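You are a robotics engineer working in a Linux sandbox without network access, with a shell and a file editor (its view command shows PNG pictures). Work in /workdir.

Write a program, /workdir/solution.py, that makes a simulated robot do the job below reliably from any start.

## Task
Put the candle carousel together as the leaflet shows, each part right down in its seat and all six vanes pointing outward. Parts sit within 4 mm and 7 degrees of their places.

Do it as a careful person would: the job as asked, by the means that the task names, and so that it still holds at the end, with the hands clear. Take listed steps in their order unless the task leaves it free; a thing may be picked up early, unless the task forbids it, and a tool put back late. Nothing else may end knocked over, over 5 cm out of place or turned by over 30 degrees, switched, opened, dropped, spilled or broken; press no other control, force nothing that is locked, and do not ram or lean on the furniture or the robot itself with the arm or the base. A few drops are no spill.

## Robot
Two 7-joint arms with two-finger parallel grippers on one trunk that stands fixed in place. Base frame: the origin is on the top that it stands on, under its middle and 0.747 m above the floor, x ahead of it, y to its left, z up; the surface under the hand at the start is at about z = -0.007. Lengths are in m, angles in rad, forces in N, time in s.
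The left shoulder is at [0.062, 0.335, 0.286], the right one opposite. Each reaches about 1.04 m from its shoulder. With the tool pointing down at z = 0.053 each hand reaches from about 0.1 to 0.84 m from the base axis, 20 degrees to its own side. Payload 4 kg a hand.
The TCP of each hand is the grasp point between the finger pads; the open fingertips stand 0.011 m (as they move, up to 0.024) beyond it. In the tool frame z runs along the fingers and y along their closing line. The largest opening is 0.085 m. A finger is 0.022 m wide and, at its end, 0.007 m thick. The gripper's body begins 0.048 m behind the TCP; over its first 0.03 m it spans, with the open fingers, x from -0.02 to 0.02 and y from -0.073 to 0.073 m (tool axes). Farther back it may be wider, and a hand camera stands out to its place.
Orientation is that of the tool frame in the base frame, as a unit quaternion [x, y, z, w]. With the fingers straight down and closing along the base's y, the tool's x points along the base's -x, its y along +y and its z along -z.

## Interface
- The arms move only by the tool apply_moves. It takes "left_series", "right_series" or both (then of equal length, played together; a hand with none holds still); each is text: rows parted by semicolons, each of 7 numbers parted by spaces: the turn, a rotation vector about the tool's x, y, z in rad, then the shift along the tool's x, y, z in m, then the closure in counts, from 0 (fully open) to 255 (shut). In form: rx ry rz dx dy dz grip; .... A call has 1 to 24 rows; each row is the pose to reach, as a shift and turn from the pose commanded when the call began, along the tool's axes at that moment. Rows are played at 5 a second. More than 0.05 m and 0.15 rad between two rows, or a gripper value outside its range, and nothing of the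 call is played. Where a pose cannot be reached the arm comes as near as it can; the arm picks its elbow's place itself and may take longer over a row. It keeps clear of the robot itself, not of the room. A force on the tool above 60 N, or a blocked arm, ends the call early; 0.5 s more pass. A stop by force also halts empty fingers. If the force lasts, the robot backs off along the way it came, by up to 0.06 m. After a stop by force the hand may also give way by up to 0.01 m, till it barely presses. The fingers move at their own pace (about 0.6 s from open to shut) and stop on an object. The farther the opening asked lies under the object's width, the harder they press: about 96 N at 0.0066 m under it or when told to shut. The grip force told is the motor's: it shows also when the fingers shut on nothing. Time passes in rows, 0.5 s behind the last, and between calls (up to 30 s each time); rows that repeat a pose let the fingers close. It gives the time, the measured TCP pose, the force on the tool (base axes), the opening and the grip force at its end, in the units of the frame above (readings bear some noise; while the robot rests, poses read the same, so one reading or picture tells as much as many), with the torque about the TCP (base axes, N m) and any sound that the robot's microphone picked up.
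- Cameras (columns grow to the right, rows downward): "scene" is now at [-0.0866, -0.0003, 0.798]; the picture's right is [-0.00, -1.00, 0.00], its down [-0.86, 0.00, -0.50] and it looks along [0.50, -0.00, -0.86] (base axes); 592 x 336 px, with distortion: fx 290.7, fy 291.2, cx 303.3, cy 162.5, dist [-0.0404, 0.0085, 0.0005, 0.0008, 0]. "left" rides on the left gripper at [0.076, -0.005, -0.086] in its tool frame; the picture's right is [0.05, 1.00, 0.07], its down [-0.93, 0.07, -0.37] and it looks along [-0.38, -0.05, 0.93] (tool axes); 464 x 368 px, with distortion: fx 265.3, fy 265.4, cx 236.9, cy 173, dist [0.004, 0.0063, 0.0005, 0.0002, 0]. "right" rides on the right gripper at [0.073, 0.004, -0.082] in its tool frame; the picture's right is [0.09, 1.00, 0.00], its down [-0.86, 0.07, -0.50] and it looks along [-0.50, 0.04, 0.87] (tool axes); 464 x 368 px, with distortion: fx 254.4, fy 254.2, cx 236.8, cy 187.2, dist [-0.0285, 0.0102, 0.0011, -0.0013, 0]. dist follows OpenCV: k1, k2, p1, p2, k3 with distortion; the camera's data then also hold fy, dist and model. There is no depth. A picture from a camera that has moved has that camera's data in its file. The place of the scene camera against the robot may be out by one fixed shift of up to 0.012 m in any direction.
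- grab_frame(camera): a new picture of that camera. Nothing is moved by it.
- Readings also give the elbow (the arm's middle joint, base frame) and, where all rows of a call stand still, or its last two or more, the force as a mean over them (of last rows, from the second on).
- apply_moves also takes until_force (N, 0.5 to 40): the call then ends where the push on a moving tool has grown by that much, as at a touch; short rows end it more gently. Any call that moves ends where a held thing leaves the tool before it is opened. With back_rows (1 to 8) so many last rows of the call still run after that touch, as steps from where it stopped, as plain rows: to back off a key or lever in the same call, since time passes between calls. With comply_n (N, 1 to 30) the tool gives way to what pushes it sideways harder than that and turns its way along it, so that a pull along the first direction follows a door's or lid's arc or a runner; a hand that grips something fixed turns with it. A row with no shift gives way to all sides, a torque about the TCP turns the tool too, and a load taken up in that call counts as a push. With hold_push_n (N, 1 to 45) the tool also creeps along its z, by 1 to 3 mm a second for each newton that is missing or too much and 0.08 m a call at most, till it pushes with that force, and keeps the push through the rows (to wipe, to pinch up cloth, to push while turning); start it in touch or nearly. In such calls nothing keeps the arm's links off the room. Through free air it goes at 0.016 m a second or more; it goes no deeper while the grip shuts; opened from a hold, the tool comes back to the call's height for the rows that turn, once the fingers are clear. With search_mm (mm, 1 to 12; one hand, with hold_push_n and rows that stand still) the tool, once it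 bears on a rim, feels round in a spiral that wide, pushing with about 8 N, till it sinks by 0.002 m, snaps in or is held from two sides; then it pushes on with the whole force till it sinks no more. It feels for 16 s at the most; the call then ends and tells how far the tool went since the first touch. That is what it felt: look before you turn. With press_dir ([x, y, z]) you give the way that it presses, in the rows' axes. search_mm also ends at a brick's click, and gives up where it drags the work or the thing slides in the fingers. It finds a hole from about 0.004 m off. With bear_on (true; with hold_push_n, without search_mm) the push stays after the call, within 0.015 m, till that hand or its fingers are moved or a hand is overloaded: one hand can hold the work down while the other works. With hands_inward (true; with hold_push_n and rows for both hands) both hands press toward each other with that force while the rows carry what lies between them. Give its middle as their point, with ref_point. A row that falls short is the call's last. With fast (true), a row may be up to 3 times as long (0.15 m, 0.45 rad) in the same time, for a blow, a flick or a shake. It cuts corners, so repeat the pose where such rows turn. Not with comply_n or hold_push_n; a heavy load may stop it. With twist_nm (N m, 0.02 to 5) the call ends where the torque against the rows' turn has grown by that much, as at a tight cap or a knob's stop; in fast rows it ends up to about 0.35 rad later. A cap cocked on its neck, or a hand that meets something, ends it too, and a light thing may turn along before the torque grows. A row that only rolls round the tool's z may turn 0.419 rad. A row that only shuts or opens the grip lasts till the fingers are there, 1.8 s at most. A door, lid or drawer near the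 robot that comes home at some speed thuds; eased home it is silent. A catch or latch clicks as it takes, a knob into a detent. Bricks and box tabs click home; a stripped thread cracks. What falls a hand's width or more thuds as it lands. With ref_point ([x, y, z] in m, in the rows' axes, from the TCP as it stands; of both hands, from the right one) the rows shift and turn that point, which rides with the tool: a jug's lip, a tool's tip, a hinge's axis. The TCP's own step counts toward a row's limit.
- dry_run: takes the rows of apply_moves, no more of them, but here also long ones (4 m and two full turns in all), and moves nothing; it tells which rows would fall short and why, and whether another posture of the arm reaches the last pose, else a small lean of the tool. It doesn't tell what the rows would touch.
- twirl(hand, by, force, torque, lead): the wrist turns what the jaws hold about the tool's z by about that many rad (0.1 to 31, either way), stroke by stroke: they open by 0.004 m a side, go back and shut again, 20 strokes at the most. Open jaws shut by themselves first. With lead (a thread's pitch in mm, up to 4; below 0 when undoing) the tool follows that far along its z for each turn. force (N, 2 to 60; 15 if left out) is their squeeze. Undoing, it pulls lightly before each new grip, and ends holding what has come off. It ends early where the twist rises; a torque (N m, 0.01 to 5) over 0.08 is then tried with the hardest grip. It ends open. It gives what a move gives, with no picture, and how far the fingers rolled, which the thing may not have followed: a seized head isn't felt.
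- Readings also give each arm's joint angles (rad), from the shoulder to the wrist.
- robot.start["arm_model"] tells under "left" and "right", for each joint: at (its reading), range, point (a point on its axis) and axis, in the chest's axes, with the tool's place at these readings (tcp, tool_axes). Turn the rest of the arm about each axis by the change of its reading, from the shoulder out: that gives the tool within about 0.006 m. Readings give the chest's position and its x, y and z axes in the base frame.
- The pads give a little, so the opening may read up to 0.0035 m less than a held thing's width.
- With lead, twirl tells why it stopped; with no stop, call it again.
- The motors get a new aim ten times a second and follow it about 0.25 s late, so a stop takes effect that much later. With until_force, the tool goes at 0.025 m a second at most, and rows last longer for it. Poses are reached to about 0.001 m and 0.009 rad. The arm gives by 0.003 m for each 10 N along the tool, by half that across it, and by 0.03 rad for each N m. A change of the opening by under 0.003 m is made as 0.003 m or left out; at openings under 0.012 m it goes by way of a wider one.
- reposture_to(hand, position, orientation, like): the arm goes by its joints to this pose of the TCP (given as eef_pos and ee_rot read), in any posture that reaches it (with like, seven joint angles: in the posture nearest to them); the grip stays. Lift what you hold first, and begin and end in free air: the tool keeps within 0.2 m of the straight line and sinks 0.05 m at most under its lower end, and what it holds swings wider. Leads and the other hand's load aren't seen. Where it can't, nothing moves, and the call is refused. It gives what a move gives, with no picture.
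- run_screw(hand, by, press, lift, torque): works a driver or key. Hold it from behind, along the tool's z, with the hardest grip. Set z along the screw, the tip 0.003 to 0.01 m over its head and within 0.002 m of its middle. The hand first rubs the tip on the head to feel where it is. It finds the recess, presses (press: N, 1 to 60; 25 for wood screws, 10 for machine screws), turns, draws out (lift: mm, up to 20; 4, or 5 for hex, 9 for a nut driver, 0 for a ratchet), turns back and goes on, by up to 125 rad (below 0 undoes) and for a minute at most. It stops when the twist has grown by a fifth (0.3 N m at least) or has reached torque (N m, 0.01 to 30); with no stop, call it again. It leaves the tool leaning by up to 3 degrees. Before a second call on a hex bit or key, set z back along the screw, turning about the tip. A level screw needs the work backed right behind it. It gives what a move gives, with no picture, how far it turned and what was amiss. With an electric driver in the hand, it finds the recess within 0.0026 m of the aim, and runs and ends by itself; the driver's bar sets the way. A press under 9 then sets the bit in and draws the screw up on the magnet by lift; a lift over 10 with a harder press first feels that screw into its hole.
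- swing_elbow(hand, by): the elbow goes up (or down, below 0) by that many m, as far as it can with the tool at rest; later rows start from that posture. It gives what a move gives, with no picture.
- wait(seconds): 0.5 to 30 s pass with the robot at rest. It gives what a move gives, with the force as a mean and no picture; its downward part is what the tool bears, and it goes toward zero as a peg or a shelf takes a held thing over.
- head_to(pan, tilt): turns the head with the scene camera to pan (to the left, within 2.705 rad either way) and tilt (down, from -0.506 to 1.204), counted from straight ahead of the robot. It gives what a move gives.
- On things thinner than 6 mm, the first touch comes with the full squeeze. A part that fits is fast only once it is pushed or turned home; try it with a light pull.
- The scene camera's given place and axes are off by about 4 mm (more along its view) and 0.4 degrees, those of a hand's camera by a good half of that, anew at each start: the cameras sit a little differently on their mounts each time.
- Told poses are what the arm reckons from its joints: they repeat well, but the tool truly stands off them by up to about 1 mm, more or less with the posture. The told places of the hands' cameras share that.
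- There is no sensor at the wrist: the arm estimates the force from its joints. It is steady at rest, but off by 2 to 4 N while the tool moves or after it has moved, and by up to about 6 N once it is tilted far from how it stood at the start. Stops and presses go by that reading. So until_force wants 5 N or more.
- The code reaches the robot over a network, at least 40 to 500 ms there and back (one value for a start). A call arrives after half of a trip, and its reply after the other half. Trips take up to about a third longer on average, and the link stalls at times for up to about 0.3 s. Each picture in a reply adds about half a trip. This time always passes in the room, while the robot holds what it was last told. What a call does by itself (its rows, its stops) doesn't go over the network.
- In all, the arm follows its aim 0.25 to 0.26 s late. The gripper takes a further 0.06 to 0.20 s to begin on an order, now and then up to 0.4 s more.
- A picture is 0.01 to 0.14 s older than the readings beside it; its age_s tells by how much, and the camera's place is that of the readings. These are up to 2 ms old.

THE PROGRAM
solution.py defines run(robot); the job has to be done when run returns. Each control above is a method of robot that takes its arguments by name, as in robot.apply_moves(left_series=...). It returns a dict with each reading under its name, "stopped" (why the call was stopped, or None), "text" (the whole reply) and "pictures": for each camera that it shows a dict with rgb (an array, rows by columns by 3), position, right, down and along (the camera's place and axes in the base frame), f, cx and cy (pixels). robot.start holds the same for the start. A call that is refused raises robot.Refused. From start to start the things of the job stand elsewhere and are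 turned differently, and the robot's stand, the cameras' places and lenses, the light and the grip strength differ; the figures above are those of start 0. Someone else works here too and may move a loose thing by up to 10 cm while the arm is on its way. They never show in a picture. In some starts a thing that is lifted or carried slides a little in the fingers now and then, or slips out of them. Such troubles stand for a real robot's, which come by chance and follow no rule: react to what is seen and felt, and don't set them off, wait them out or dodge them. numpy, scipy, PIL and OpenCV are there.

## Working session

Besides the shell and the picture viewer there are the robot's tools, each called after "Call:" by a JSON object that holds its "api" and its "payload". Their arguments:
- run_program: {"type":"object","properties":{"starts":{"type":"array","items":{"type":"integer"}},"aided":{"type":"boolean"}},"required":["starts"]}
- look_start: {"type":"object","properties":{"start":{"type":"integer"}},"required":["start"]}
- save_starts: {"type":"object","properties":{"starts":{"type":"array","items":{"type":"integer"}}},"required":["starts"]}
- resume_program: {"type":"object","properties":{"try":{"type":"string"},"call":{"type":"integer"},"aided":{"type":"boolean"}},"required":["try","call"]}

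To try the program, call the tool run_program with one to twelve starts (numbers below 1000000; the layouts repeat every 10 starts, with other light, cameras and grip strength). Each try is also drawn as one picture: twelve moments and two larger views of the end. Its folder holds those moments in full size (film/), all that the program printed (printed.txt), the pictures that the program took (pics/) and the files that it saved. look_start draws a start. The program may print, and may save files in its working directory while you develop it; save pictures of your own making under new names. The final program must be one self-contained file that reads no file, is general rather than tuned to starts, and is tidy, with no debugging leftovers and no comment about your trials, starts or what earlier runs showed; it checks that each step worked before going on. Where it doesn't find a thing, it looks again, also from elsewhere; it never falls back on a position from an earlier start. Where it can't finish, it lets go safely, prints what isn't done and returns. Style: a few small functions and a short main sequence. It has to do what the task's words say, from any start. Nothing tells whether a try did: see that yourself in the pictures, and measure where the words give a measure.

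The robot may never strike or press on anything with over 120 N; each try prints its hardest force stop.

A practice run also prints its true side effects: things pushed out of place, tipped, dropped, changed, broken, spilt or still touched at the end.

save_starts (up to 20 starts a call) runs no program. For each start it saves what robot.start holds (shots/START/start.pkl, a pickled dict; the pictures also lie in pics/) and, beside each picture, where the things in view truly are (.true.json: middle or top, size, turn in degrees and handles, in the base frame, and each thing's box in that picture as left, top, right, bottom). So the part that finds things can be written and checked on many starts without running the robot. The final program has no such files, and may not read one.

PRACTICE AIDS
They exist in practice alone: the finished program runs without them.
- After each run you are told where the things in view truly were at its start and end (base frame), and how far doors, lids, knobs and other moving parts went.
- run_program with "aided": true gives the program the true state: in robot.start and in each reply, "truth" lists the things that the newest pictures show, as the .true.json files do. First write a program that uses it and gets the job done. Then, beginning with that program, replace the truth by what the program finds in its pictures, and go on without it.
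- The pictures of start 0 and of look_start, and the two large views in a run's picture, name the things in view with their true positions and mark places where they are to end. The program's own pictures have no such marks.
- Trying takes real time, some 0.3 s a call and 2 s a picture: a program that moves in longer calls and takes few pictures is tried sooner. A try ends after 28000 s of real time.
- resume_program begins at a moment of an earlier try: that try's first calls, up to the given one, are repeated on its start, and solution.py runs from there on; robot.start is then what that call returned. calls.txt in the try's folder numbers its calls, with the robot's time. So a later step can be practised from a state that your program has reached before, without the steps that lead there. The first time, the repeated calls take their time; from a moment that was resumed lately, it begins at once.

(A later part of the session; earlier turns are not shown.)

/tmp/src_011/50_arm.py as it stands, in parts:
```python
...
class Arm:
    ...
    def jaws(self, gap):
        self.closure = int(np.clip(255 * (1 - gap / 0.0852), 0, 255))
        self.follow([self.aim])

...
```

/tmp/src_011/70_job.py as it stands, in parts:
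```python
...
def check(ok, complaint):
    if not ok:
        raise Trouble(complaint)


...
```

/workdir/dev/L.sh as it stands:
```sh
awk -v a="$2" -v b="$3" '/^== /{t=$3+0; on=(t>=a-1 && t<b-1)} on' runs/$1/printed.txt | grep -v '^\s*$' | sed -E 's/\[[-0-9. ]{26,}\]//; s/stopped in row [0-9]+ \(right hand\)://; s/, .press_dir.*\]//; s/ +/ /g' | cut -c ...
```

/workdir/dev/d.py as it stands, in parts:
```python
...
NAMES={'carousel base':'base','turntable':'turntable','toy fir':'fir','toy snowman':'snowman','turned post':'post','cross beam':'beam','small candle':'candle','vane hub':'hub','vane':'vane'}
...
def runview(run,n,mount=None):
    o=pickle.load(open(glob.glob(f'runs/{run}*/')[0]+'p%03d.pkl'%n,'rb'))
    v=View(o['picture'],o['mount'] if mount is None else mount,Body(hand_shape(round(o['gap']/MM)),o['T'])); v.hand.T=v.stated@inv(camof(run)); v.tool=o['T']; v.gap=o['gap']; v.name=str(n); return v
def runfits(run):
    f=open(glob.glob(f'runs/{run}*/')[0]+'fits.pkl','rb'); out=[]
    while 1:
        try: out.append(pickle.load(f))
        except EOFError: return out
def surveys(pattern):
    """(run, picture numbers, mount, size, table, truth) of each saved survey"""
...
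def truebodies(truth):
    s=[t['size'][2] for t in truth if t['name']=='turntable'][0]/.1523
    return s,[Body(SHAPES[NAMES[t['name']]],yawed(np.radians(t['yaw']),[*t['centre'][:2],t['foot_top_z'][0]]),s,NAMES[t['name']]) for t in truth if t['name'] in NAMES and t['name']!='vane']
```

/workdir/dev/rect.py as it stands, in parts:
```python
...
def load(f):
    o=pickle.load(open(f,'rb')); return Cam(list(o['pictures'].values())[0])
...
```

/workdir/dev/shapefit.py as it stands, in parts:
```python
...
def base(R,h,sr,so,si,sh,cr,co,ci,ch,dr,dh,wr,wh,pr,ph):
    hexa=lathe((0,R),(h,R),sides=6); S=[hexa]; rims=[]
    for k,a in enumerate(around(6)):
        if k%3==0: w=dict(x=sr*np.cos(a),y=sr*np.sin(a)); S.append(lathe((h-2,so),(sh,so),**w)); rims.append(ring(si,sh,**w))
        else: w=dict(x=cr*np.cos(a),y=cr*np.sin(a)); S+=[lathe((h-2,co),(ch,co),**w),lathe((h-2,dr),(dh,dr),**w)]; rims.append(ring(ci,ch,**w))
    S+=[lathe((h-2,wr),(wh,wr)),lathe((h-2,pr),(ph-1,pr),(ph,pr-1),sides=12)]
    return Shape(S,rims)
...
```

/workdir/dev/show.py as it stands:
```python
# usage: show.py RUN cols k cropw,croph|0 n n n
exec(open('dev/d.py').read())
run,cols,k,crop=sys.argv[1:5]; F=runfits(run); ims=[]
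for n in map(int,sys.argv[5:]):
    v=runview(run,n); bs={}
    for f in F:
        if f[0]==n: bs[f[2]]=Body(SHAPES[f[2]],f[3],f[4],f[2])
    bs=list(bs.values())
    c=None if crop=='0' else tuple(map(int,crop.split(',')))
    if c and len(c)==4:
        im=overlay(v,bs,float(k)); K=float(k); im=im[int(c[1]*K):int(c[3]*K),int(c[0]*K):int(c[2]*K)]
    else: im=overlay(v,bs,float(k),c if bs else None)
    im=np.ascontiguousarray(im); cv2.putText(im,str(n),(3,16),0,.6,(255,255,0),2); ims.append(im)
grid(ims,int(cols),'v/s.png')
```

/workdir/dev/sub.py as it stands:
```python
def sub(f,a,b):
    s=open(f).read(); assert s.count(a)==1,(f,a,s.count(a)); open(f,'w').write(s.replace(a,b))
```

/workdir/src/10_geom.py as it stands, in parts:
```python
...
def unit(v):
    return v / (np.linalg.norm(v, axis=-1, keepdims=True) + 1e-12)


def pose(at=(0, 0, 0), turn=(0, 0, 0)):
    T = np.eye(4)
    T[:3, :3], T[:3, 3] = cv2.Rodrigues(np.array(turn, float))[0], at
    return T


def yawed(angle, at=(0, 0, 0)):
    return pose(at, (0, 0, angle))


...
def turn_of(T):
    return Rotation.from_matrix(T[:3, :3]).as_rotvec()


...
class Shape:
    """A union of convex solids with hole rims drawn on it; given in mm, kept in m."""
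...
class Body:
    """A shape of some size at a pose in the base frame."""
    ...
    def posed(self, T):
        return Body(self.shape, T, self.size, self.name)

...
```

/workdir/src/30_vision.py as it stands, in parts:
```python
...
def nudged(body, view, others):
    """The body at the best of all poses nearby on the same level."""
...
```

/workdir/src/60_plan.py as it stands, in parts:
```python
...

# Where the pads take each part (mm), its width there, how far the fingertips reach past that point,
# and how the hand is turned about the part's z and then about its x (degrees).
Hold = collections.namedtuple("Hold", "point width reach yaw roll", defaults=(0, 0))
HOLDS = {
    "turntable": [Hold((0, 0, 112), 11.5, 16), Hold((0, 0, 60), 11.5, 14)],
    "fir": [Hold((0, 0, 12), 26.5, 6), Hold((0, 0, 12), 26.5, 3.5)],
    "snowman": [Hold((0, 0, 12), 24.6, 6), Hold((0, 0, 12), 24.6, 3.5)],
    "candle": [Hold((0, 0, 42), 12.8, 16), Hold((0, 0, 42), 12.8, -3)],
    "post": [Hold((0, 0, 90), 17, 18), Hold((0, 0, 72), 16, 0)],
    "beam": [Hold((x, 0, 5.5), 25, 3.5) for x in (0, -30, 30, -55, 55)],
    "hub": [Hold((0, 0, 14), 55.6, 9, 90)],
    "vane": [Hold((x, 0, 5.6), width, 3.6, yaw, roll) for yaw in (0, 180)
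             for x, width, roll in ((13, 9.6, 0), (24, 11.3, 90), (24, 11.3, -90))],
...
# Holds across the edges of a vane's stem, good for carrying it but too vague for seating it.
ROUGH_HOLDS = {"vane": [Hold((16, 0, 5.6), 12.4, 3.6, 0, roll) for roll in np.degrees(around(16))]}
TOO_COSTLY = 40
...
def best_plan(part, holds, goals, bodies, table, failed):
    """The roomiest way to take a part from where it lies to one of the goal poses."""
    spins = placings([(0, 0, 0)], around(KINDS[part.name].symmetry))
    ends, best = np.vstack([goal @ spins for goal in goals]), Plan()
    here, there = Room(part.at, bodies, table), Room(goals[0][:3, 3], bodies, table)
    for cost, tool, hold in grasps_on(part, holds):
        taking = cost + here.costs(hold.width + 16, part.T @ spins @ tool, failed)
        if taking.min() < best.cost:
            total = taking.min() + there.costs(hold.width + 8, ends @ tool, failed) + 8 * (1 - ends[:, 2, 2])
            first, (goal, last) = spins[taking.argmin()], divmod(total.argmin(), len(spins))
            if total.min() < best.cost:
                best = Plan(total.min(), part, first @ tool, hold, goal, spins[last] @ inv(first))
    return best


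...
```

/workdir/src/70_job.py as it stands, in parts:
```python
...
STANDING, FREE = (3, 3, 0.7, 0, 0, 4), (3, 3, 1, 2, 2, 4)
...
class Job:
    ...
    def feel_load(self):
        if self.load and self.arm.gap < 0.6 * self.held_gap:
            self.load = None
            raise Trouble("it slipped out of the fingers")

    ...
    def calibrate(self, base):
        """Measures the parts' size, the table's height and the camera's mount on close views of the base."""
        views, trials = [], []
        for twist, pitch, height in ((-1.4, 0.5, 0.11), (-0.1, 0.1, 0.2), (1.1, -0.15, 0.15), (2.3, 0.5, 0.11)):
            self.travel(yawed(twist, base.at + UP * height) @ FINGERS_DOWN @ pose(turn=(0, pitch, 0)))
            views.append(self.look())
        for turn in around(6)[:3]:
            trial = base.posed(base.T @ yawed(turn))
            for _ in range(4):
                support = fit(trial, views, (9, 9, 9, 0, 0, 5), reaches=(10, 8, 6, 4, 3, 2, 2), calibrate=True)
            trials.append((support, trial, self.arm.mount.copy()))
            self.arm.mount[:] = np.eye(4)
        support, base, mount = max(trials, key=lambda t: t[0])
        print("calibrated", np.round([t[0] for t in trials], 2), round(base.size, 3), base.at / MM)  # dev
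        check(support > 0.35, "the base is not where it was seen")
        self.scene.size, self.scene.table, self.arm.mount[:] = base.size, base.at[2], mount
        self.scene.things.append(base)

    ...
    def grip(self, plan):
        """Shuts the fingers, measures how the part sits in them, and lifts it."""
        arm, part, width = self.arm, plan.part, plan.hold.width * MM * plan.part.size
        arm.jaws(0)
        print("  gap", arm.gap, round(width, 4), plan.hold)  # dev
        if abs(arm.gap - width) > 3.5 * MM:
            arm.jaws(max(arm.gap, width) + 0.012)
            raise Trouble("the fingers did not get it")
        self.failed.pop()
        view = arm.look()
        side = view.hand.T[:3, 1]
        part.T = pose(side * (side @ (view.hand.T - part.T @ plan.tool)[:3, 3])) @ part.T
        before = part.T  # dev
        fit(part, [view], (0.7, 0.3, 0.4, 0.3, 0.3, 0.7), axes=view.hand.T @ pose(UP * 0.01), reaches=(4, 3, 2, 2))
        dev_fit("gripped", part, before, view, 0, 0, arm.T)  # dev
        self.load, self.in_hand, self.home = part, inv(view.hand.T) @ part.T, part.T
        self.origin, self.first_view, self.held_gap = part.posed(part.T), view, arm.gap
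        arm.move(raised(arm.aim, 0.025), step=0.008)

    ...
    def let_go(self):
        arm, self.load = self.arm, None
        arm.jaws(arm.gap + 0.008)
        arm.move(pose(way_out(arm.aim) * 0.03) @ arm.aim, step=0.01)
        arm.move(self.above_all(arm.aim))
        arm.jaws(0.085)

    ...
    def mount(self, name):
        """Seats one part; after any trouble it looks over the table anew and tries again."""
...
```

```bash
cd /workdir && export OMP_NUM_THREADS=1 OPENBLAS_NUM_THREADS=1 && grep -H calibrated runs/01[13]*/printed.txt | sed 's/runs.//; s/.printed.txt//' ; grep -h "found base" runs/01[13]_start55/printed.txt | head -3; cat > /tmp/a.py <<'E'
exec(open('dev/d.py').read())
for d in sorted(glob.glob('runs/01[13]*/')):
    m=pickle.load(open(d+'p020.pkl','rb'))['mount']; S=surveys(d[5:-1]); print(d[5:-1],m[:3,3]/MM,np.degrees(turn_of(m)),round(truebodies(S[0][3])[0],3))
E
python /tmp/a.py; bash dev/L.sh 013_start55 0 100 130 | sed -n 10,30p
```

```text
011_start47:calibrated [0.67 0.49 0.49] 0.986 [ 379.64 -150.21   -6.1 ]
011_start49:calibrated [0.68 0.49 0.49] 1.006 [ 428.14 -121.43   -6.52]
011_start50:calibrated [0.69 0.5  0.49] 0.96 [ 390.35 -153.89   -6.76]
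011_start51:calibrated [0.67 0.48 0.47] 0.998 [415.33 -52.7   -2.61]
011_start52:calibrated [0.69 0.49 0.49] 0.959 [ 388.25 -101.47   -4.11]
011_start53:calibrated [0.48 0.47 0.67] 1.025 [382.67 -81.84  -0.92]
011_start54:calibrated [0.66 0.47 0.47] 0.996 [449.22 -49.96  -7.67]
011_start55:calibrated [0.43 0.36 0.68] 1.022 [ 339.37 -169.49   -8.2 ]
011_start56:calibrated [0.69 0.51 0.51] 0.987 [ 413.75 -211.23   -9.13]
011_start58:calibrated [0.67 0.48 0.48] 1.016 [ 403.54 -109.77   -9.47]
013_start1005:calibrated [0.64 0.45 0.45] 1.021 [ 340.19 -170.07   -8.26]
013_start1025:calibrated [0.63 0.47 0.45] 1.017 [ 340.13 -170.33   -7.47]
013_start54:calibrated [0.66 0.47 0.47] 0.994 [449.18 -49.99  -7.27]
013_start55:calibrated [0.57 0.34 0.33] 1.03 [ 340.27 -167.93   -5.12]
013_start56:calibrated [0.68 0.49 0.5 ] 0.986 [ 413.76 -211.17   -9.42]
013_start58:calibrated [0.67 0.48 0.48] 1.015 [ 403.66 -109.78   -9.01]
found base [ 337. -163.   -5.][0.78 0.29]
found base [ 336. -160.   -6.][0.77 0.28]0
found base [ 338. -163.   -3.][0.52 0.27]0
011_start47 [ 0.7  -0.17  3.69] [-0.3  -0.27  0.31] 0.978
011_start49 [-0.18 -2.01  0.33] [-0.06 -0.25  0.33] 0.998
011_start50 [ 0.64 -3.38  3.25] [-0.07  0.04 -0.09] 0.959
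011_start51 [-1.47 -0.81 -3.7 ] [0.23 0.31 0.23] 0.998
011_start52 [-1.21  1.05 -0.7 ] [ 0.45  0.27 -0.15] 0.959
011_start53 [ 0.59  1.16 -2.7 ] [-0.13  0.1  -0.39] 1.024
011_start54 [-1.78  3.05 -0.95] [-0.02  0.11 -0.06] 0.991
011_start55 [ 2.22 -0.29  2.2 ] [-0.26  0.37 -0.13] 1.018
011_start56 [ 0.67 -2.03 -2.79] [-0.11 -0.08  0.02] 0.985
011_start58 [1.17 0.37 0.51] [ 0.07 -0.19 -0.35] 1.011
013_start1005 [-0.95  0.16 -0.82] [-0.13  0.04  0.23] 1.018
013_start1025 [ 2.63 -1.77  6.1 ] [ 0.08 -0.01 -0.06] 1.018
013_start54 [-1.87  3.25 -0.85] [-0.02  0.14 -0.14] 0.991
013_start55 [ 2.05  0.59 -3.19] [-0.14 -0.05  0.89] 1.018
013_start56 [ 0.45 -1.95 -2.47] [-0.09 -0.05 -0.09] 0.985
013_start58 [1.34 0.56 0.27] [ 0.07 -0.2  -0.35] 1.011
 mv t=31 [ 210. -128. 367.] e [ 0.1 -0.4 0.2] [-0.1 0.2 0. ] F [-1.3, -0.9, -0.1] gap 85.3 swing 
found base [ 336. -160. -6.][0.77 0.28]0
 mv t=47 [ 337. -160. 214.] e [ 0.1 -0.2 -0.1] [ 0.1 -0.2 0.1] F [-1.3, -1.3, 0.6] gap 85.3 swing 
 mv t=49 [ 337. -160. 104.] e [ 0.3 -0.3 0.1] [ 0.1 -0.2 0.1] F [-0.3, -1.2, 0.7] gap 85.3 
 mv t=51 [ 336. -160. 215.] e [-0.4 0. 0.4] [ 0.4 -0.1 0. ] F [0.0, -1.2, -0.6] gap 85.3 
 mv t=57 [ 336. -160. 213.] e [ 0. -0.1 0.3] [-0.1 -0. -0. ] F [-0.7, -0.6, 0.0] gap 85.3 swing 
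 mv t=58 [ 337. -160. 194.] e [ 0.3 -0.1 -0.3] [-0.2 0.1 -0.1] F [-0.3, -1.3, -0.1] gap 85.3 
 mv t=59 [ 336. -160. 213.] e [-0.2 -0.1 0.3] [-0.1 -0. -0.1] F [-0.7, -1.1, -1.3] gap 85.3 
 mv t=64 [ 336. -160. 213.] e [-0.5 -0.3 -0.2] [ 0.3 0. -0.2] F [0.2, -0.7, -0.4] gap 85.3 swing 
 mv t=66 [ 336. -160. 144.] e [-0.3 -0.3 -0.2] [ 0.1 0.1 -0.3] F [0.1, -0.3, -0.1] gap 85.3 
 mv t=67 [ 337. -161. 214.] e [ 0.1 -0.6 0.5] [ 0.2 -0.1 -0.2] F [-0.1, -0.6, -0.8] gap 85.3 
 mv t=73 [ 336. -160. 215.] e [-0.1 -0.2 0. ] [ 0. -0.1 -0.2] F [0.3, -0.7, -1.5] gap 85.3 swing 
 mv t=76 [ 336. -160. 104.] e [-0.6 -0.3 -0.2] [ 0. 0. -0.] F [0.6, 0.0, -0.2] gap 85.3 
calibrated [0.57 0.34 0.33] 1.03 [ 340.27 -167.93 -5.12]
found leaflet [ 492. -474. -11.][0.57 0.15]0
found turntable [131. -59. -4.][0.76 0.55]0
found vane [ 723. -203. 14.][0.7 0.38]27 [ 483. -429. 13.][0.58 0.48]27 [ 521. -335. 21.][0.55 0.44]3 [ 557. -293. 23.][0.56 0.42]
found rack [ 587. -281. -6.][0.62 0.39]0
found beam [430. -8. -1.][0.59 0.48]0
found hub [ 595. -118. -7.][0.62 0.22]0
found candle [254. 161. -5.][0.45 0.4 ]0 [258. 9. -5.][0.39 0.34]0 [340. 68. -4.][0.36 0.37]0 [262. 64. -5.][0.23 0.34]0
```

```bash
cd /workdir && export OMP_NUM_THREADS=1 OPENBLAS_NUM_THREADS=1 && cat > dev/cal7.py <<'E'
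exec(open('dev/d.py').read())
rng=np.random.default_rng(1)
def old(b,V,m):
    for _ in range(4): s=fit(b,V,(9,9,9,0,0,5),reaches=(10,8,6,4,3,2,2),calibrate=True)
    return s
def new(b,V,m):
    fit(b,V,(9,9,3,0,0,9),reaches=(24,20,16,16,12,12,10,10))
    for _ in range(3):
        m[:]=np.eye(4); s=fit(b,V,(9,9,9,0,0,5),reaches=(10,10,8,8,6,6,4,4,3,3,2,2,2),calibrate=True)
    return s
def nud(b,V,m):
    for _ in range(2): b.T=nudged(b,V[1],[]).T
    for _ in range(3):
        m[:]=np.eye(4); s=fit(b,V,(9,9,9,0,0,5),reaches=(14,12,10,8,8,6,6,4,4,3,3,2,2,2),calibrate=True)
    return s
for run in sys.argv[1:]:
    S=surveys(run); size,B=truebodies(S[0][3]); base=[b for b in B if b.name=='base'][0]; m=np.eye(4); V=[runview(run,n,m) for n in range(8,12)]
    starts=[pose(rng.uniform(-1,1,3)*[.012,.012,.007])@base.T@yawed(rng.uniform(-.15,.15)) for _ in range(6)]
    for f in (old,new,nud):
        out=[]; t0=time.time()
        for T in starts:
            m[:]=np.eye(4); b=Body(base.shape,T,1.0,'base'); out.append(f'{f(b,V,m):.2f}/{m[2,3]/MM:.1f}')
        print(run,f.__name__,*out,f'{(time.time()-t0)/6:.1f}s',flush=True)
E
(python dev/cal7.py 013_start55 013_start1025 011_start50 > /tmp/o1 2>&1 &  python dev/cal7.py 011_start51 011_start53 011_start47 > /tmp/o2 2>&1; wait); cat /tmp/o1 /tmp/o2
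```

```text
013_start55 old 0.13/-8.9 0.68/3.8 0.16/5.0 0.68/3.4 0.35/5.0 0.18/0.4 1.4s
013_start55 new 0.68/3.5 0.68/3.5 0.68/3.5 0.68/3.5 0.68/3.5 0.68/3.5 2.1s
013_start55 nud 0.68/3.5 0.68/3.5 0.68/3.5 0.68/3.5 0.68/3.5 0.68/3.5 2.4s
013_start1025 old 0.19/-3.3 0.12/-7.4 0.35/1.3 0.15/-5.1 0.52/-1.0 0.63/5.4 1.3s
013_start1025 new 0.63/5.7 0.63/5.7 0.63/5.7 0.63/5.7 0.63/5.7 0.63/5.7 2.1s
013_start1025 nud 0.63/5.7 0.63/5.7 0.63/5.7 0.63/5.7 0.63/5.7 0.63/5.7 2.5s
011_start50 old 0.41/0.1 0.22/-0.1 0.24/4.1 0.32/7.3 0.67/2.4 0.27/2.2 1.3s
011_start50 new 0.69/3.0 0.69/3.0 0.69/3.0 0.69/3.0 0.69/3.0 0.69/3.0 2.3s
011_start50 nud 0.69/3.0 0.69/3.0 0.69/3.0 0.69/3.0 0.69/3.0 0.69/3.0 2.3s
011_start51 old 0.14/0.6 0.67/-3.7 0.19/1.3 0.67/-3.6 0.67/-3.4 0.15/-3.6 1.4s
011_start51 new 0.67/-3.4 0.67/-3.4 0.67/-3.4 0.67/-3.4 0.67/-3.4 0.67/-3.4 2.1s
011_start51 nud 0.67/-3.4 0.67/-3.4 0.67/-3.4 0.67/-3.4 0.67/-3.4 0.67/-3.4 2.5s
011_start53 old 0.18/-2.1 0.12/6.0 0.24/-1.3 0.14/4.6 0.23/-6.5 0.55/-1.6 1.2s
011_start53 new 0.67/-2.5 0.67/-2.5 0.67/-2.5 0.67/-2.5 0.67/-2.5 0.67/-2.5 2.2s
011_start53 nud 0.67/-2.5 0.67/-2.5 0.67/-2.5 0.67/-2.5 0.67/-2.5 0.67/-2.5 2.6s
011_start47 old 0.17/-0.4 0.17/2.5 0.20/-2.6 0.11/6.4 0.36/-0.7 0.15/-0.9 1.2s
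011_start47 new 0.67/3.4 0.67/3.4 0.67/3.4 0.67/3.4 0.67/3.4 0.67/3.4 2.4s
011_start47 nud 0.67/3.4 0.67/3.4 0.67/3.4 0.67/3.4 0.67/3.4 0.67/3.4 2.4s
```

```bash
cd /workdir && export OMP_NUM_THREADS=1 OPENBLAS_NUM_THREADS=1 && python - <<'E'
exec(open('dev/sub.py').read())
f='src/70_job.py'
sub(f,'''            for _ in range(4):
                support = fit(trial, views, (9, 9, 9, 0, 0, 5), reaches=(10, 8, 6, 4, 3, 2, 2), calibrate=True)
            trials.append((support, trial, self.arm.mount.copy()))
            self.arm.mount[:] = np.eye(4)
''','''            fit(trial, views, (9, 9, 3, 0, 0, 9), reaches=range(24, 8, -2))
            for _ in range(3):
                support = fit(trial, views, (9, 9, 9, 0, 0, 5), reaches=np.repeat((10, 8, 6, 4, 3, 2), 2), calibrate=True)
                trials.append((support, trial.posed(trial.T), self.arm.mount.copy()))
                self.arm.mount[:] = np.eye(4)
''')
sub(f,'check(support > 0.35, "the base','check(support > 0.45, "the base')
sub(f,'arm.jaws(arm.gap + 0.008)','arm.jaws(arm.gap + self.hold.slack * MM)')
sub(f,'self.origin, self.first_view, self.held_gap = part.posed(part.T), view, arm.gap','self.origin, self.first_view, self.hold = part.posed(part.T), view, plan.hold')
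sub(f,'self.arm.gap < 0.6 * self.held_gap','self.arm.gap < 0.6 * self.hold.width * MM')
f='src/60_plan.py'
sub(f,'''# Where the pads take each part (mm), its width there, how far the fingertips reach past that point,
# and how the hand is turned about the part's z and then about its x (degrees).
Hold = collections.namedtuple("Hold", "point width reach yaw roll", defaults=(0, 0))''','''# Where the pads take each part (mm), its width there, how far the fingertips reach past that point, how far
# they open to let go, and how the hand is turned about the part's z and then about its x (degrees).
Hold = collections.namedtuple("Hold", "point width reach slack yaw roll", defaults=(8, 0, 0))''')
sub(f,'[Hold((0, 0, 112), 11.5, 16), Hold((0, 0, 60), 11.5, 14)]','[Hold((0, 0, 112), 11.5, 16, 28), Hold((0, 0, 60), 11.5, 14, 28)]')
sub(f,'[Hold((0, 0, 90), 17, 18), Hold((0, 0, 72), 16, 0)]','[Hold((0, 0, 90), 17, 18, 16), Hold((0, 0, 72), 16, 0, 16)]')
sub(f,'[Hold((0, 0, 42), 12.8, 16), Hold((0, 0, 42), 12.8, -3)]','[Hold((0, 0, 42), 12.8, 16, 16), Hold((0, 0, 42), 12.8, -3, 16)]')
sub(f,'25, 3.5) for x','25, 3.5, 20) for x')
sub(f,'55.6, 9, 90)','55.6, 9, 28, 90)')
sub(f,'width, 3.6, yaw, roll)','width, 3.6, 8, yaw, roll)')
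sub(f,'12.4, 3.6, 0, roll)','12.4, 3.6, roll=roll)')
sub(f,'hold.width + 8, ends','hold.width + hold.slack, ends')
E
cat > dev/bias.py <<'E'
exec(open('dev/d.py').read())
name=sys.argv[1]; cases=[]
for d in sorted(glob.glob('runs/01[13]*/')):
    run=d[5:-1]
    if run=='013_start55': continue
    F=[f for f in runfits(run) if f[2]==name]
    for k,f in enumerate(F):
        if f[1]=='gripped':
            a,b=F[k-2],F[k-1]; o=pickle.load(open(d+'p%03d.pkl'%f[0],'rb')); ts=[t for t in o['truth'] if NAMES.get(t['name'])==name]
            if ts: cases.append(([runview(run,n) for n in (a[0],b[0],f[0])],a[3],a[4],min(ts,key=lambda t:np.linalg.norm(t['centre']-a[3][:3,3])),b[3],f[5]))
print(name,np.mean([np.array(c[3]['size'])/c[2] for c in cases],0)/MM,np.ptp(SHAPES[name].corners,axis=0)/MM)
for sr,sz in ((1,1),(1.02,1),(1,1.01),(1,1.02),(1.02,1.02),(.98,1.02),(1,1.03)):
    sh=Shape([s/MM*[sr,sr,sz] for s in SHAPES[name].solids]); E=[]
    for V,T,size,t,T2,T3 in cases[:20]:
        b=Body(sh,T,size,name); s1=fit(b,V[:2],STANDING); b.T=pose((T3-T2)[:3,3])@b.T; u=unit(np.cross(UP,V[2].hand.T[:3,1])); tr=np.r_[t['centre'][:2],t['foot_top_z'][0]]; e1=(b.at-tr)/MM
        s2=fit(b,V[2:],(0.7, 0.3, 0.4, 0.3, 0.3, 0.7), axes=V[2].hand.T @ pose(UP * 0.01), reaches=(4, 3, 2, 2)); e2=(b.at-tr)/MM
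        E.append([e1@u,e1[2],e2@u,e2[2],s1,s2])
    print(sr,sz,np.mean(E,0),np.std(E,0)[:4],flush=True)
E
(python dev/bias.py fir > /tmp/o1 2>&1 &  python dev/bias.py snowman > /tmp/o2 2>&1; wait); cat /tmp/o1 /tmp/o2; bash dev/L.sh 013_start54 870 1002 150 | grep -v "found\|swing" | cut -c1-130 | head -40
```

```text
fir [26.89 26.89 59.58] [26.8 26.8 59.5]
1 1 [1.06 0.43 1.13 0.23 0.33 0.31] [0.8  0.65 0.67 0.58]
1.02 1 [0.78 0.3  0.81 0.16 0.34 0.32] [0.76 0.66 0.65 0.56]
1 1.01 [ 0.93  0.12  0.81 -0.09  0.32  0.28] [0.78 0.69 0.65 0.67]
1 1.02 [ 0.82 -0.24  0.6  -0.41  0.32  0.25] [0.78 0.74 0.74 0.73]
1.02 1.02 [ 0.53 -0.39  0.23 -0.53  0.32  0.27] [0.78 0.72 0.74 0.72]
0.98 1.02 [ 1.05 -0.11  0.92 -0.3   0.31  0.22] [0.78 0.73 0.78 0.74]
1 1.03 [ 0.74 -0.56  0.56 -0.64  0.31  0.22] [0.8  0.79 0.81 0.82]
snowman [24.95 24.95 56.84] [24.6 24.6 56.7]
1 1 [0.88 0.83 1.23 0.85 0.44 0.3 ] [0.89 0.57 0.88 0.63]
1.02 1 [0.55 0.71 0.8  0.68 0.46 0.3 ] [0.87 0.6  0.85 0.6 ]
1 1.01 [0.86 0.52 1.01 0.47 0.44 0.3 ] [0.89 0.65 0.8  0.65]
1 1.02 [0.89 0.29 0.97 0.14 0.43 0.29] [0.87 0.72 0.98 0.68]
1.02 1.02 [0.58 0.19 0.62 0.08 0.46 0.29] [0.84 0.75 0.93 0.73]
0.98 1.02 [1.21 0.4  1.32 0.25 0.4  0.28] [0.87 0.71 0.91 0.72]
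1 1.03 [0.98 0.2  1.18 0.05 0.43 0.28] [0.88 0.77 1.02 0.75]
== vane 869.8
 plan [40]
 mv t=872 [465. -76. 308.] e [-1.7 -0.2 0.2] [-0.3 -0.3 0. ] F [-0.3, -0.3, -0.6] gap 85.3 
 mv t=873 [465. -76. 307.] e [-1.6 0.1 -0.3] [-0.3 -0.3 0. ] F [-0.3, -0.2, -0.4] gap 85.3 
 plan [4.9]
 p134 approach vane q 0.69 0.63 [-0.2 1. 0. ] [-0.7 -0.2 -0.5]
 mv t=917 [ 829. -207. 56.] e [-0.1 0.6 -0.6] [-0.1 -0. 0.1] F [0.2, 0.8, -0.5] gap 28.1 
MISSED vane p135
vane: a part has been moved
== vane 917.0
 mv t=920 [ 829. -207. 307.] e [-0.2 -0. -0. ] [-0.2 0.1 0.1] F [0.5, -0.2, 0.0] gap 28.1 
 mv t=922 [ 829. -207. 307.] e [ 0.1 0.2 -0. ] [-0.2 0.1 0.1] F [0.0, -0.6, 0.6] gap 85.3 
 p142 carrier base q 0.53 0.53 [ 0.2 -0.4 -0.2] [ 0. 0. -0.]
 plan [40]
 mv t=958 [ 208. -137. 425.] e [-0.5 -0.2 0.6] [0.1 0.1 0.1] F [0.3, 0.2, 0.1] gap 85.3 
 mv t=959 [ 208. -137. 424.] e [-0.3 -0.3 0.1] [0.1 0.1 0.1] F [0.2, 0.0, -0.3] gap 85.3 
 plan [27.6]
 p150 approach vane q 0.72 0.68 [-0.2 -0. 0.3] [ 0.3 -0. -0.2]
 mv t=998 [ 753. -217. 89.] e [-10.9 -1.3 21.2] [-0. -0.5 0. ] F [-0.4, -0.8, 0.4] gap 28.4 
 p151 approach vane q 0.74 0.71 [0.1 0.1 0.3] [0.1 0.1 0.1]
 mv t=1002 [ 752. -220. 43.] e [-10.9 -2.2 21.2] [-0.1 -0.4 -0.1] F [-0.2, 0.5, 0.5] gap 28.4 {'until_force': 6} 
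vane: the hand does not reach it
```

```bash
cd /workdir && export OMP_NUM_THREADS=1 OPENBLAS_NUM_THREADS=1 && grep "found vane" runs/013_start54/printed.txt | tail -3;  grep -E "mv t=(9[89][0-9]|100[0-3]|108[0-9]|117[0-4]) " runs/013_start54/printed.txt | sed -E 's/ +/ /g' | cut -c1-170; python dev/show.py 013_start54 4 1 0 134 135 150 151
```

```text
found vane [ 751. -208.    7.][0.7  0.62]155
found vane [ 752. -208.    7.][0.67 0.67]155
found vane [ 751. -208.    7.][0.69 0.67]155
 mv t=983 [ 209. -137. 364.] e [ 0.3 -0.4 -0.1] [-0. 0. 0.2] F [-0.5, 0.9, 0.6] gap 85.3 [ 1. -0.5 0. 2.1 0.1 1.1 -0.1] swing 
 mv t=992 [ 708. -226. 246.] e [ 0.3 0. -0.6] [-0.1 -0.3 -0.3] F [0.9, 0.7, 0.8] gap 85.3 [ 0.2 0.9 -0. 0.5 0. 1.6 2.4] swing 
 mv t=994 [ 682. -228. 249.] e [ 0.8 -0. 0.7] [-0.1 -0.2 0. ] F [1.0, 0.1, 0.4] gap 85.3 [ 0.1 1. -0. 0.5 0. 1.7 2.4] swing 
 mv t=998 [ 753. -217. 89.] e [-10.9 -1.3 21.2] [-0. -0.5 0. ] F [-0.4, -0.8, 0.4] gap 28.4 [ 0.1 1.4 0. 0. -0. 1.8 2.4] 
 mv t=1002 [ 752. -220. 43.] e [-10.9 -2.2 21.2] [-0.1 -0.4 -0.1] F [-0.2, 0.5, 0.5] gap 28.4 [ 0.1 1.4 -0. 0.3 -0. 1.6 2.4] {'until_force': 6} 
 mv t=1081 [ 683. -229. 248.] e [ 0.3 0.2 -0.4] [-0.1 0.1 -0.1] F [0.3, -1.6, 0.1] gap 85.3 [ 0.1 1. -0. 0.5 0. 1.7 2.4] swing 
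 mv t=1086 [ 754. -218. 88.] e [-10. -1.5 19.9] [-0.3 -0.3 -0.1] F [-1.2, -0.6, -0.3] gap 28.1 [ 0.1 1.4 -0. 0. -0. 1.8 2.4] 
 mv t=1089 [ 753. -220. 41.] e [-10.4 -1.4 19.7] [ 0.1 -0.4 -0.2] F [-0.2, -0.1, 1.3] gap 28.1 [ 0.1 1.4 -0. 0.3 -0. 1.6 2.4] {'until_force': 6} 
 mv t=1171 [ 755. -218. 87.] e [-10.4 -1.4 20.3] [ 0.1 -0.2 0.1] F [-0.1, -0.6, 0.1] gap 28.1 [ 0.1 1.4 -0. 0. -0. 1.8 2.4] 
 mv t=1174 [ 754. -220. 41.] e [-10.2 -2.2 19.9] [-0. -0.5 -0.1] F [-0.5, 0.2, 1.0] gap 28.1 [ 0.1 1.4 -0. 0.3 -0. 1.6 2.4] {'until_force': 6} 
```

View /workdir/v/s.png

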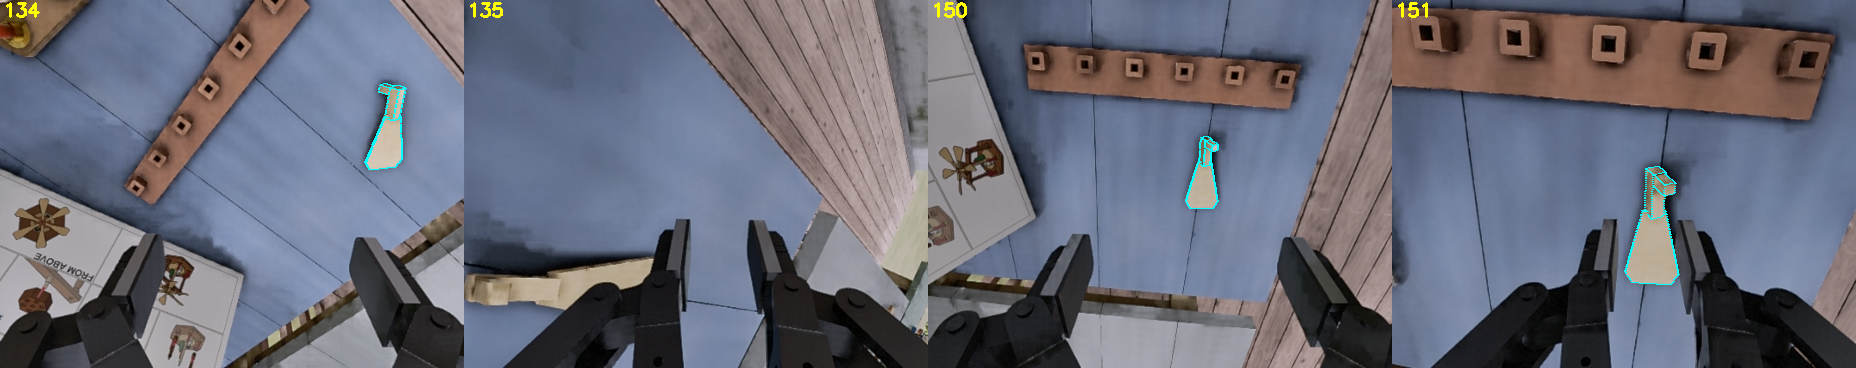

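```bash
cd /workdir && export OMP_NUM_THREADS=1 OPENBLAS_NUM_THREADS=1 && cat > /tmp/a.py <<'E'
exec(open('dev/d.py').read())
s=SHAPES['vane']; P=s.corners-np.array([43,0,4.57])*MM
h=lambda d:(P@d.T).max(0)
rng=np.random.default_rng(0)
def settle(d):
    for _ in range(600):
        c=unit(d+0.02*unit(rng.normal(size=(60,3)))); k=h(c).argmin()
        if h(c)[k]<h(d): d=c[k]
    return 'ABC'[np.argmax(np.array(KINDS['vane'].downs[1:])@d)]
for pitch in (-0.15,0.1,0.4):
    print(pitch,*[f"{r}{settle(-(pose(turn=(0,pitch,0))@pose(turn=(np.radians(r),0,0)))[2,:3])}" for r in range(-180,180,10)])
E
python /tmp/a.py; python - <<'E'
import pickle
o=pickle.load(open('shots/1005/start.pkl','rb')); m=o['arm_model']['right']
print([j['range'] for j in (m['joints'] if 'joints' in m else m)])
E
```

```text
-0.15 -180B -170B -160B -150B -140B -130B -120C -110C -100C -90C -80C -70C -60A -50A -40A -30A -20A -10A 0A 10A 20A 30A 40B 50B 60B 70B 80B 90B 100B 110B 120B 130B 140B 150B 160B 170B
0.1 -180B -170B -160B -150B -140B -130B -120C -110C -100C -90C -80C -70A -60A -50A -40A -30A -20A -10A 0A 10A 20A 30A 40A 50B 60B 70B 80B 90B 100B 110B 120B 130B 140B 150B 160B 170B
0.4 -180B -170B -160B -150B -140B -130B -120C -110C -100C -90C -80C -70A -60A -50A -40A -30A -20A -10A 0A 10A 20A 30A 40A 50B 60B 70B 80B 90B 100B 110B 120B 130B 140B 150B 160B 170BTraceback (most recent call last):
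  File "<stdin>", line 3, in <module>
TypeError: string indices must be integers, not 'str'
```

```bash
cd /workdir && grep -E "REFUSED|mv t=(6[2-9][0-9]|70[0-9]|71[0-9]) " runs/013_start1005/printed.txt | sed -E 's/ +/ /g; s/F \[[^]]*\]//; s/ e \[[^]]*\]//' | cut -c1-125 | sed -n 6,40p; grep -B2 -A2 REFUSED runs/013_start58/printed.txt | sed -E 's/ +/ /g; s/F \[[^]]*\]//' | cut -c1-150;  python - <<'E'
import pickle
o=pickle.load(open('shots/1005/start.pkl','rb')); m=o['arm_model']['right']
print(str(m)[:1500])
E
```

```text
 mv t=634 [ 513. -436. 244.] [-0. 0.2 0. ]  gap 11.5 [-0.5 0.7 -0.3 1.1 0. 1.7 2.8] 
 mv t=652 [ 393. -196. 253.] [-0. 0. -0.1]  gap 11.5 [ 0.5 0.2 0.1 1.8 -0. 1.1 -3. ] swing 
 mv t=659 [ 392. -196. 276.] [-0. -0.1 -0.1]  gap 11.5 [-0.3 0.9 -0.1 1.7 -0.9 1.9 -2. ] swing 
 mv t=660 [ 393. -197. 224.] [-0.2 0.1 -0.1]  gap 11.5 [-0.4 1. -0.1 1.7 -0.8 1.8 -2. ] 
 mv t=663 [ 390. -200. 201.] [-0.1 0.1 -0. ]  gap 11.5 [-0.4 1.1 -0.1 1.7 -0.8 1.8 -1.9] {'until_force': 7} 
 mv t=665 [ 391. -200. 201.] [-0.2 0. -0.2]  gap 11.5 [-0.4 1.1 -0.1 1.7 -0.8 1.8 -1.9] {'until_force': 7} 
 mv t=667 [ 391. -200. 179.] [-0.1 0.1 -0.2]  gap 12.2 [-0.4 1.1 -0.1 1.7 -0.8 1.7 -1.9] {'until_force': 7} stopped in row 1 
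 mv t=668 [ 391. -200. 179.] [-0. 0. 0.]  gap 20.5 [-0.4 1.1 -0.1 1.7 -0.8 1.7 -1.9] 
 mv t=670 [ 402. -228. 179.] [ 0. -0. 0.]  gap 20.5 [-0.4 1.1 -0.1 1.6 -0.8 1.8 -1.9] 
 mv t=671 [ 402. -228. 279.] [-0.3 -0.2 0. ]  gap 20.5 [-0.5 0.9 -0.2 1.7 -0.8 1.8 -2.1] 
 mv t=673 [ 402. -228. 278.] [-0. -0. 0.]  gap 84.8 [-0.5 0.9 -0.2 1.7 -0.8 1.8 -2.1] 
 mv t=674 [ 402. -228. 293.] [-0.1 -0. 0. ]  gap 84.8 [-0.5 0.9 -0.3 1.7 -0.8 1.8 -2.1] 
REFUSED it found no way there; nothing moved [[ 0.29 0.15 0. 1.79 -0. 1.2 -3.03]]
 mv t=677 [ 403. -228. 278.] [ 0.2 -0.2 0.2]  gap 84.8 [ 0.1 0.2 -0.2 1.8 0. 1.2 -3.1] 
 mv t=696 [ 705. -205. 245.] [-0. -0.1 -0.2]  gap 84.8 [ 0.2 1. -0. 0.5 0. 1.7 2.6] swing 
 mv t=699 [ 712. -197. 249.] [-0.1 0.1 -0. ]  gap 84.8 [0.4 1. 0. 0.5 0.5 1.7 2.4] swing 
 mv t=703 [ 737. -186. 64.] [-0.1 -0.1 0.1]  gap 26.2 [0.4 1.2 0. 0.6 0.5 1.4 2.3] 
 mv t=706 [ 733. -199. 34.] [-0.2 0.2 0.2]  gap 26.2 [0.4 1.2 0. 0.7 0.5 1.3 2.2] {'until_force': 6} 
 mv t=707 [ 733. -199. 34.] [-0.2 0.2 0.2]  gap 9.6 [0.4 1.2 0. 0.7 0.5 1.3 2.2] 
 mv t=709 [ 734. -199. 58.] [-0.2 0.2 0.2]  gap 9.6 [0.4 1.2 0. 0.7 0.5 1.3 2.3] 
 mv t=711 [ 711. -209. 262.] [-0.2 0.3 0.1]  gap 9.6 [ 0.4 1. -0. 0.5 0.5 1.7 2.5] 
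REFUSED it found no way there; nothing moved [[ 0.56 0.01 0. 1.88 -0. 1.25 -0.68]]
 mv t=716 [ 318. -168. 297.] [ 0.3 -0. -0.1]  gap 9.6 [ 0.8 0. 0.3 1.9 -0. 1.2 -0.7] 
 mv t=719 [ 318. -168. 265.] [-0. 0.2 -0. ]  gap 9.6 [ 0.3 0.4 -0. 1.7 -0.2 1.6 -0.4] swing 
== fir 146.1
 plan [4.3]
REFUSED it found no way there; nothing moved [[ 1.48 0.7 -0. 1.11 0. 1.33 0.72]]
 mv t=152 [142. 207. 225.] e [ 28. -35.4 -0.1] [ 0.1 0.1 -9.4]  gap 85.1 [ 1.2 0.7 -0.5 1.2 0.3 1.3 0.4] 

{'at': [-1.23116, 0.39776, -0.20735, 1.40167, 0.08151, 1.34949, -2.1204], 'range': [[-3.05433, 3.05433], [-2.19911, 2.19911], [-3.05433, 3.05433], [0.03491, 2.53073], [-3.05433, 3.05433], [-2.04204, 2.04204], [-3.05433, 3.05433]], 'point': [[0.06, -0.33, -0.1283], [0.0549, -0.3318, 0.0], [0.0761, -0.4108, 0.194], [0.1087, -0.4844, 0.3885], [0.2203, -0.6547, 0.3434], [0.2744, -0.7428, 0.3203], [0.2747, -0.7428, 0.1528]], 'axis': [[0.0, 0.0, 1.0], [0.9429, 0.3331, 0.0], [-0.129, 0.3653, -0.9219], [0.8595, 0.5049, 0.0797], [-0.5092, 0.8324, 0.2186], [0.8531, 0.5218, 0.0002], [-0.0007, 0.0008, 1.0]], 'slides': [False, False, False, False, False, False, False], 'tcp': [0.2748, -0.7429, 0.0108], 'tool_axes': [[-1.0, 0.0007, -0.0007], [0.0007, 1.0, -0.0008], [0.0007, -0.0008, -1.0]]}
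```

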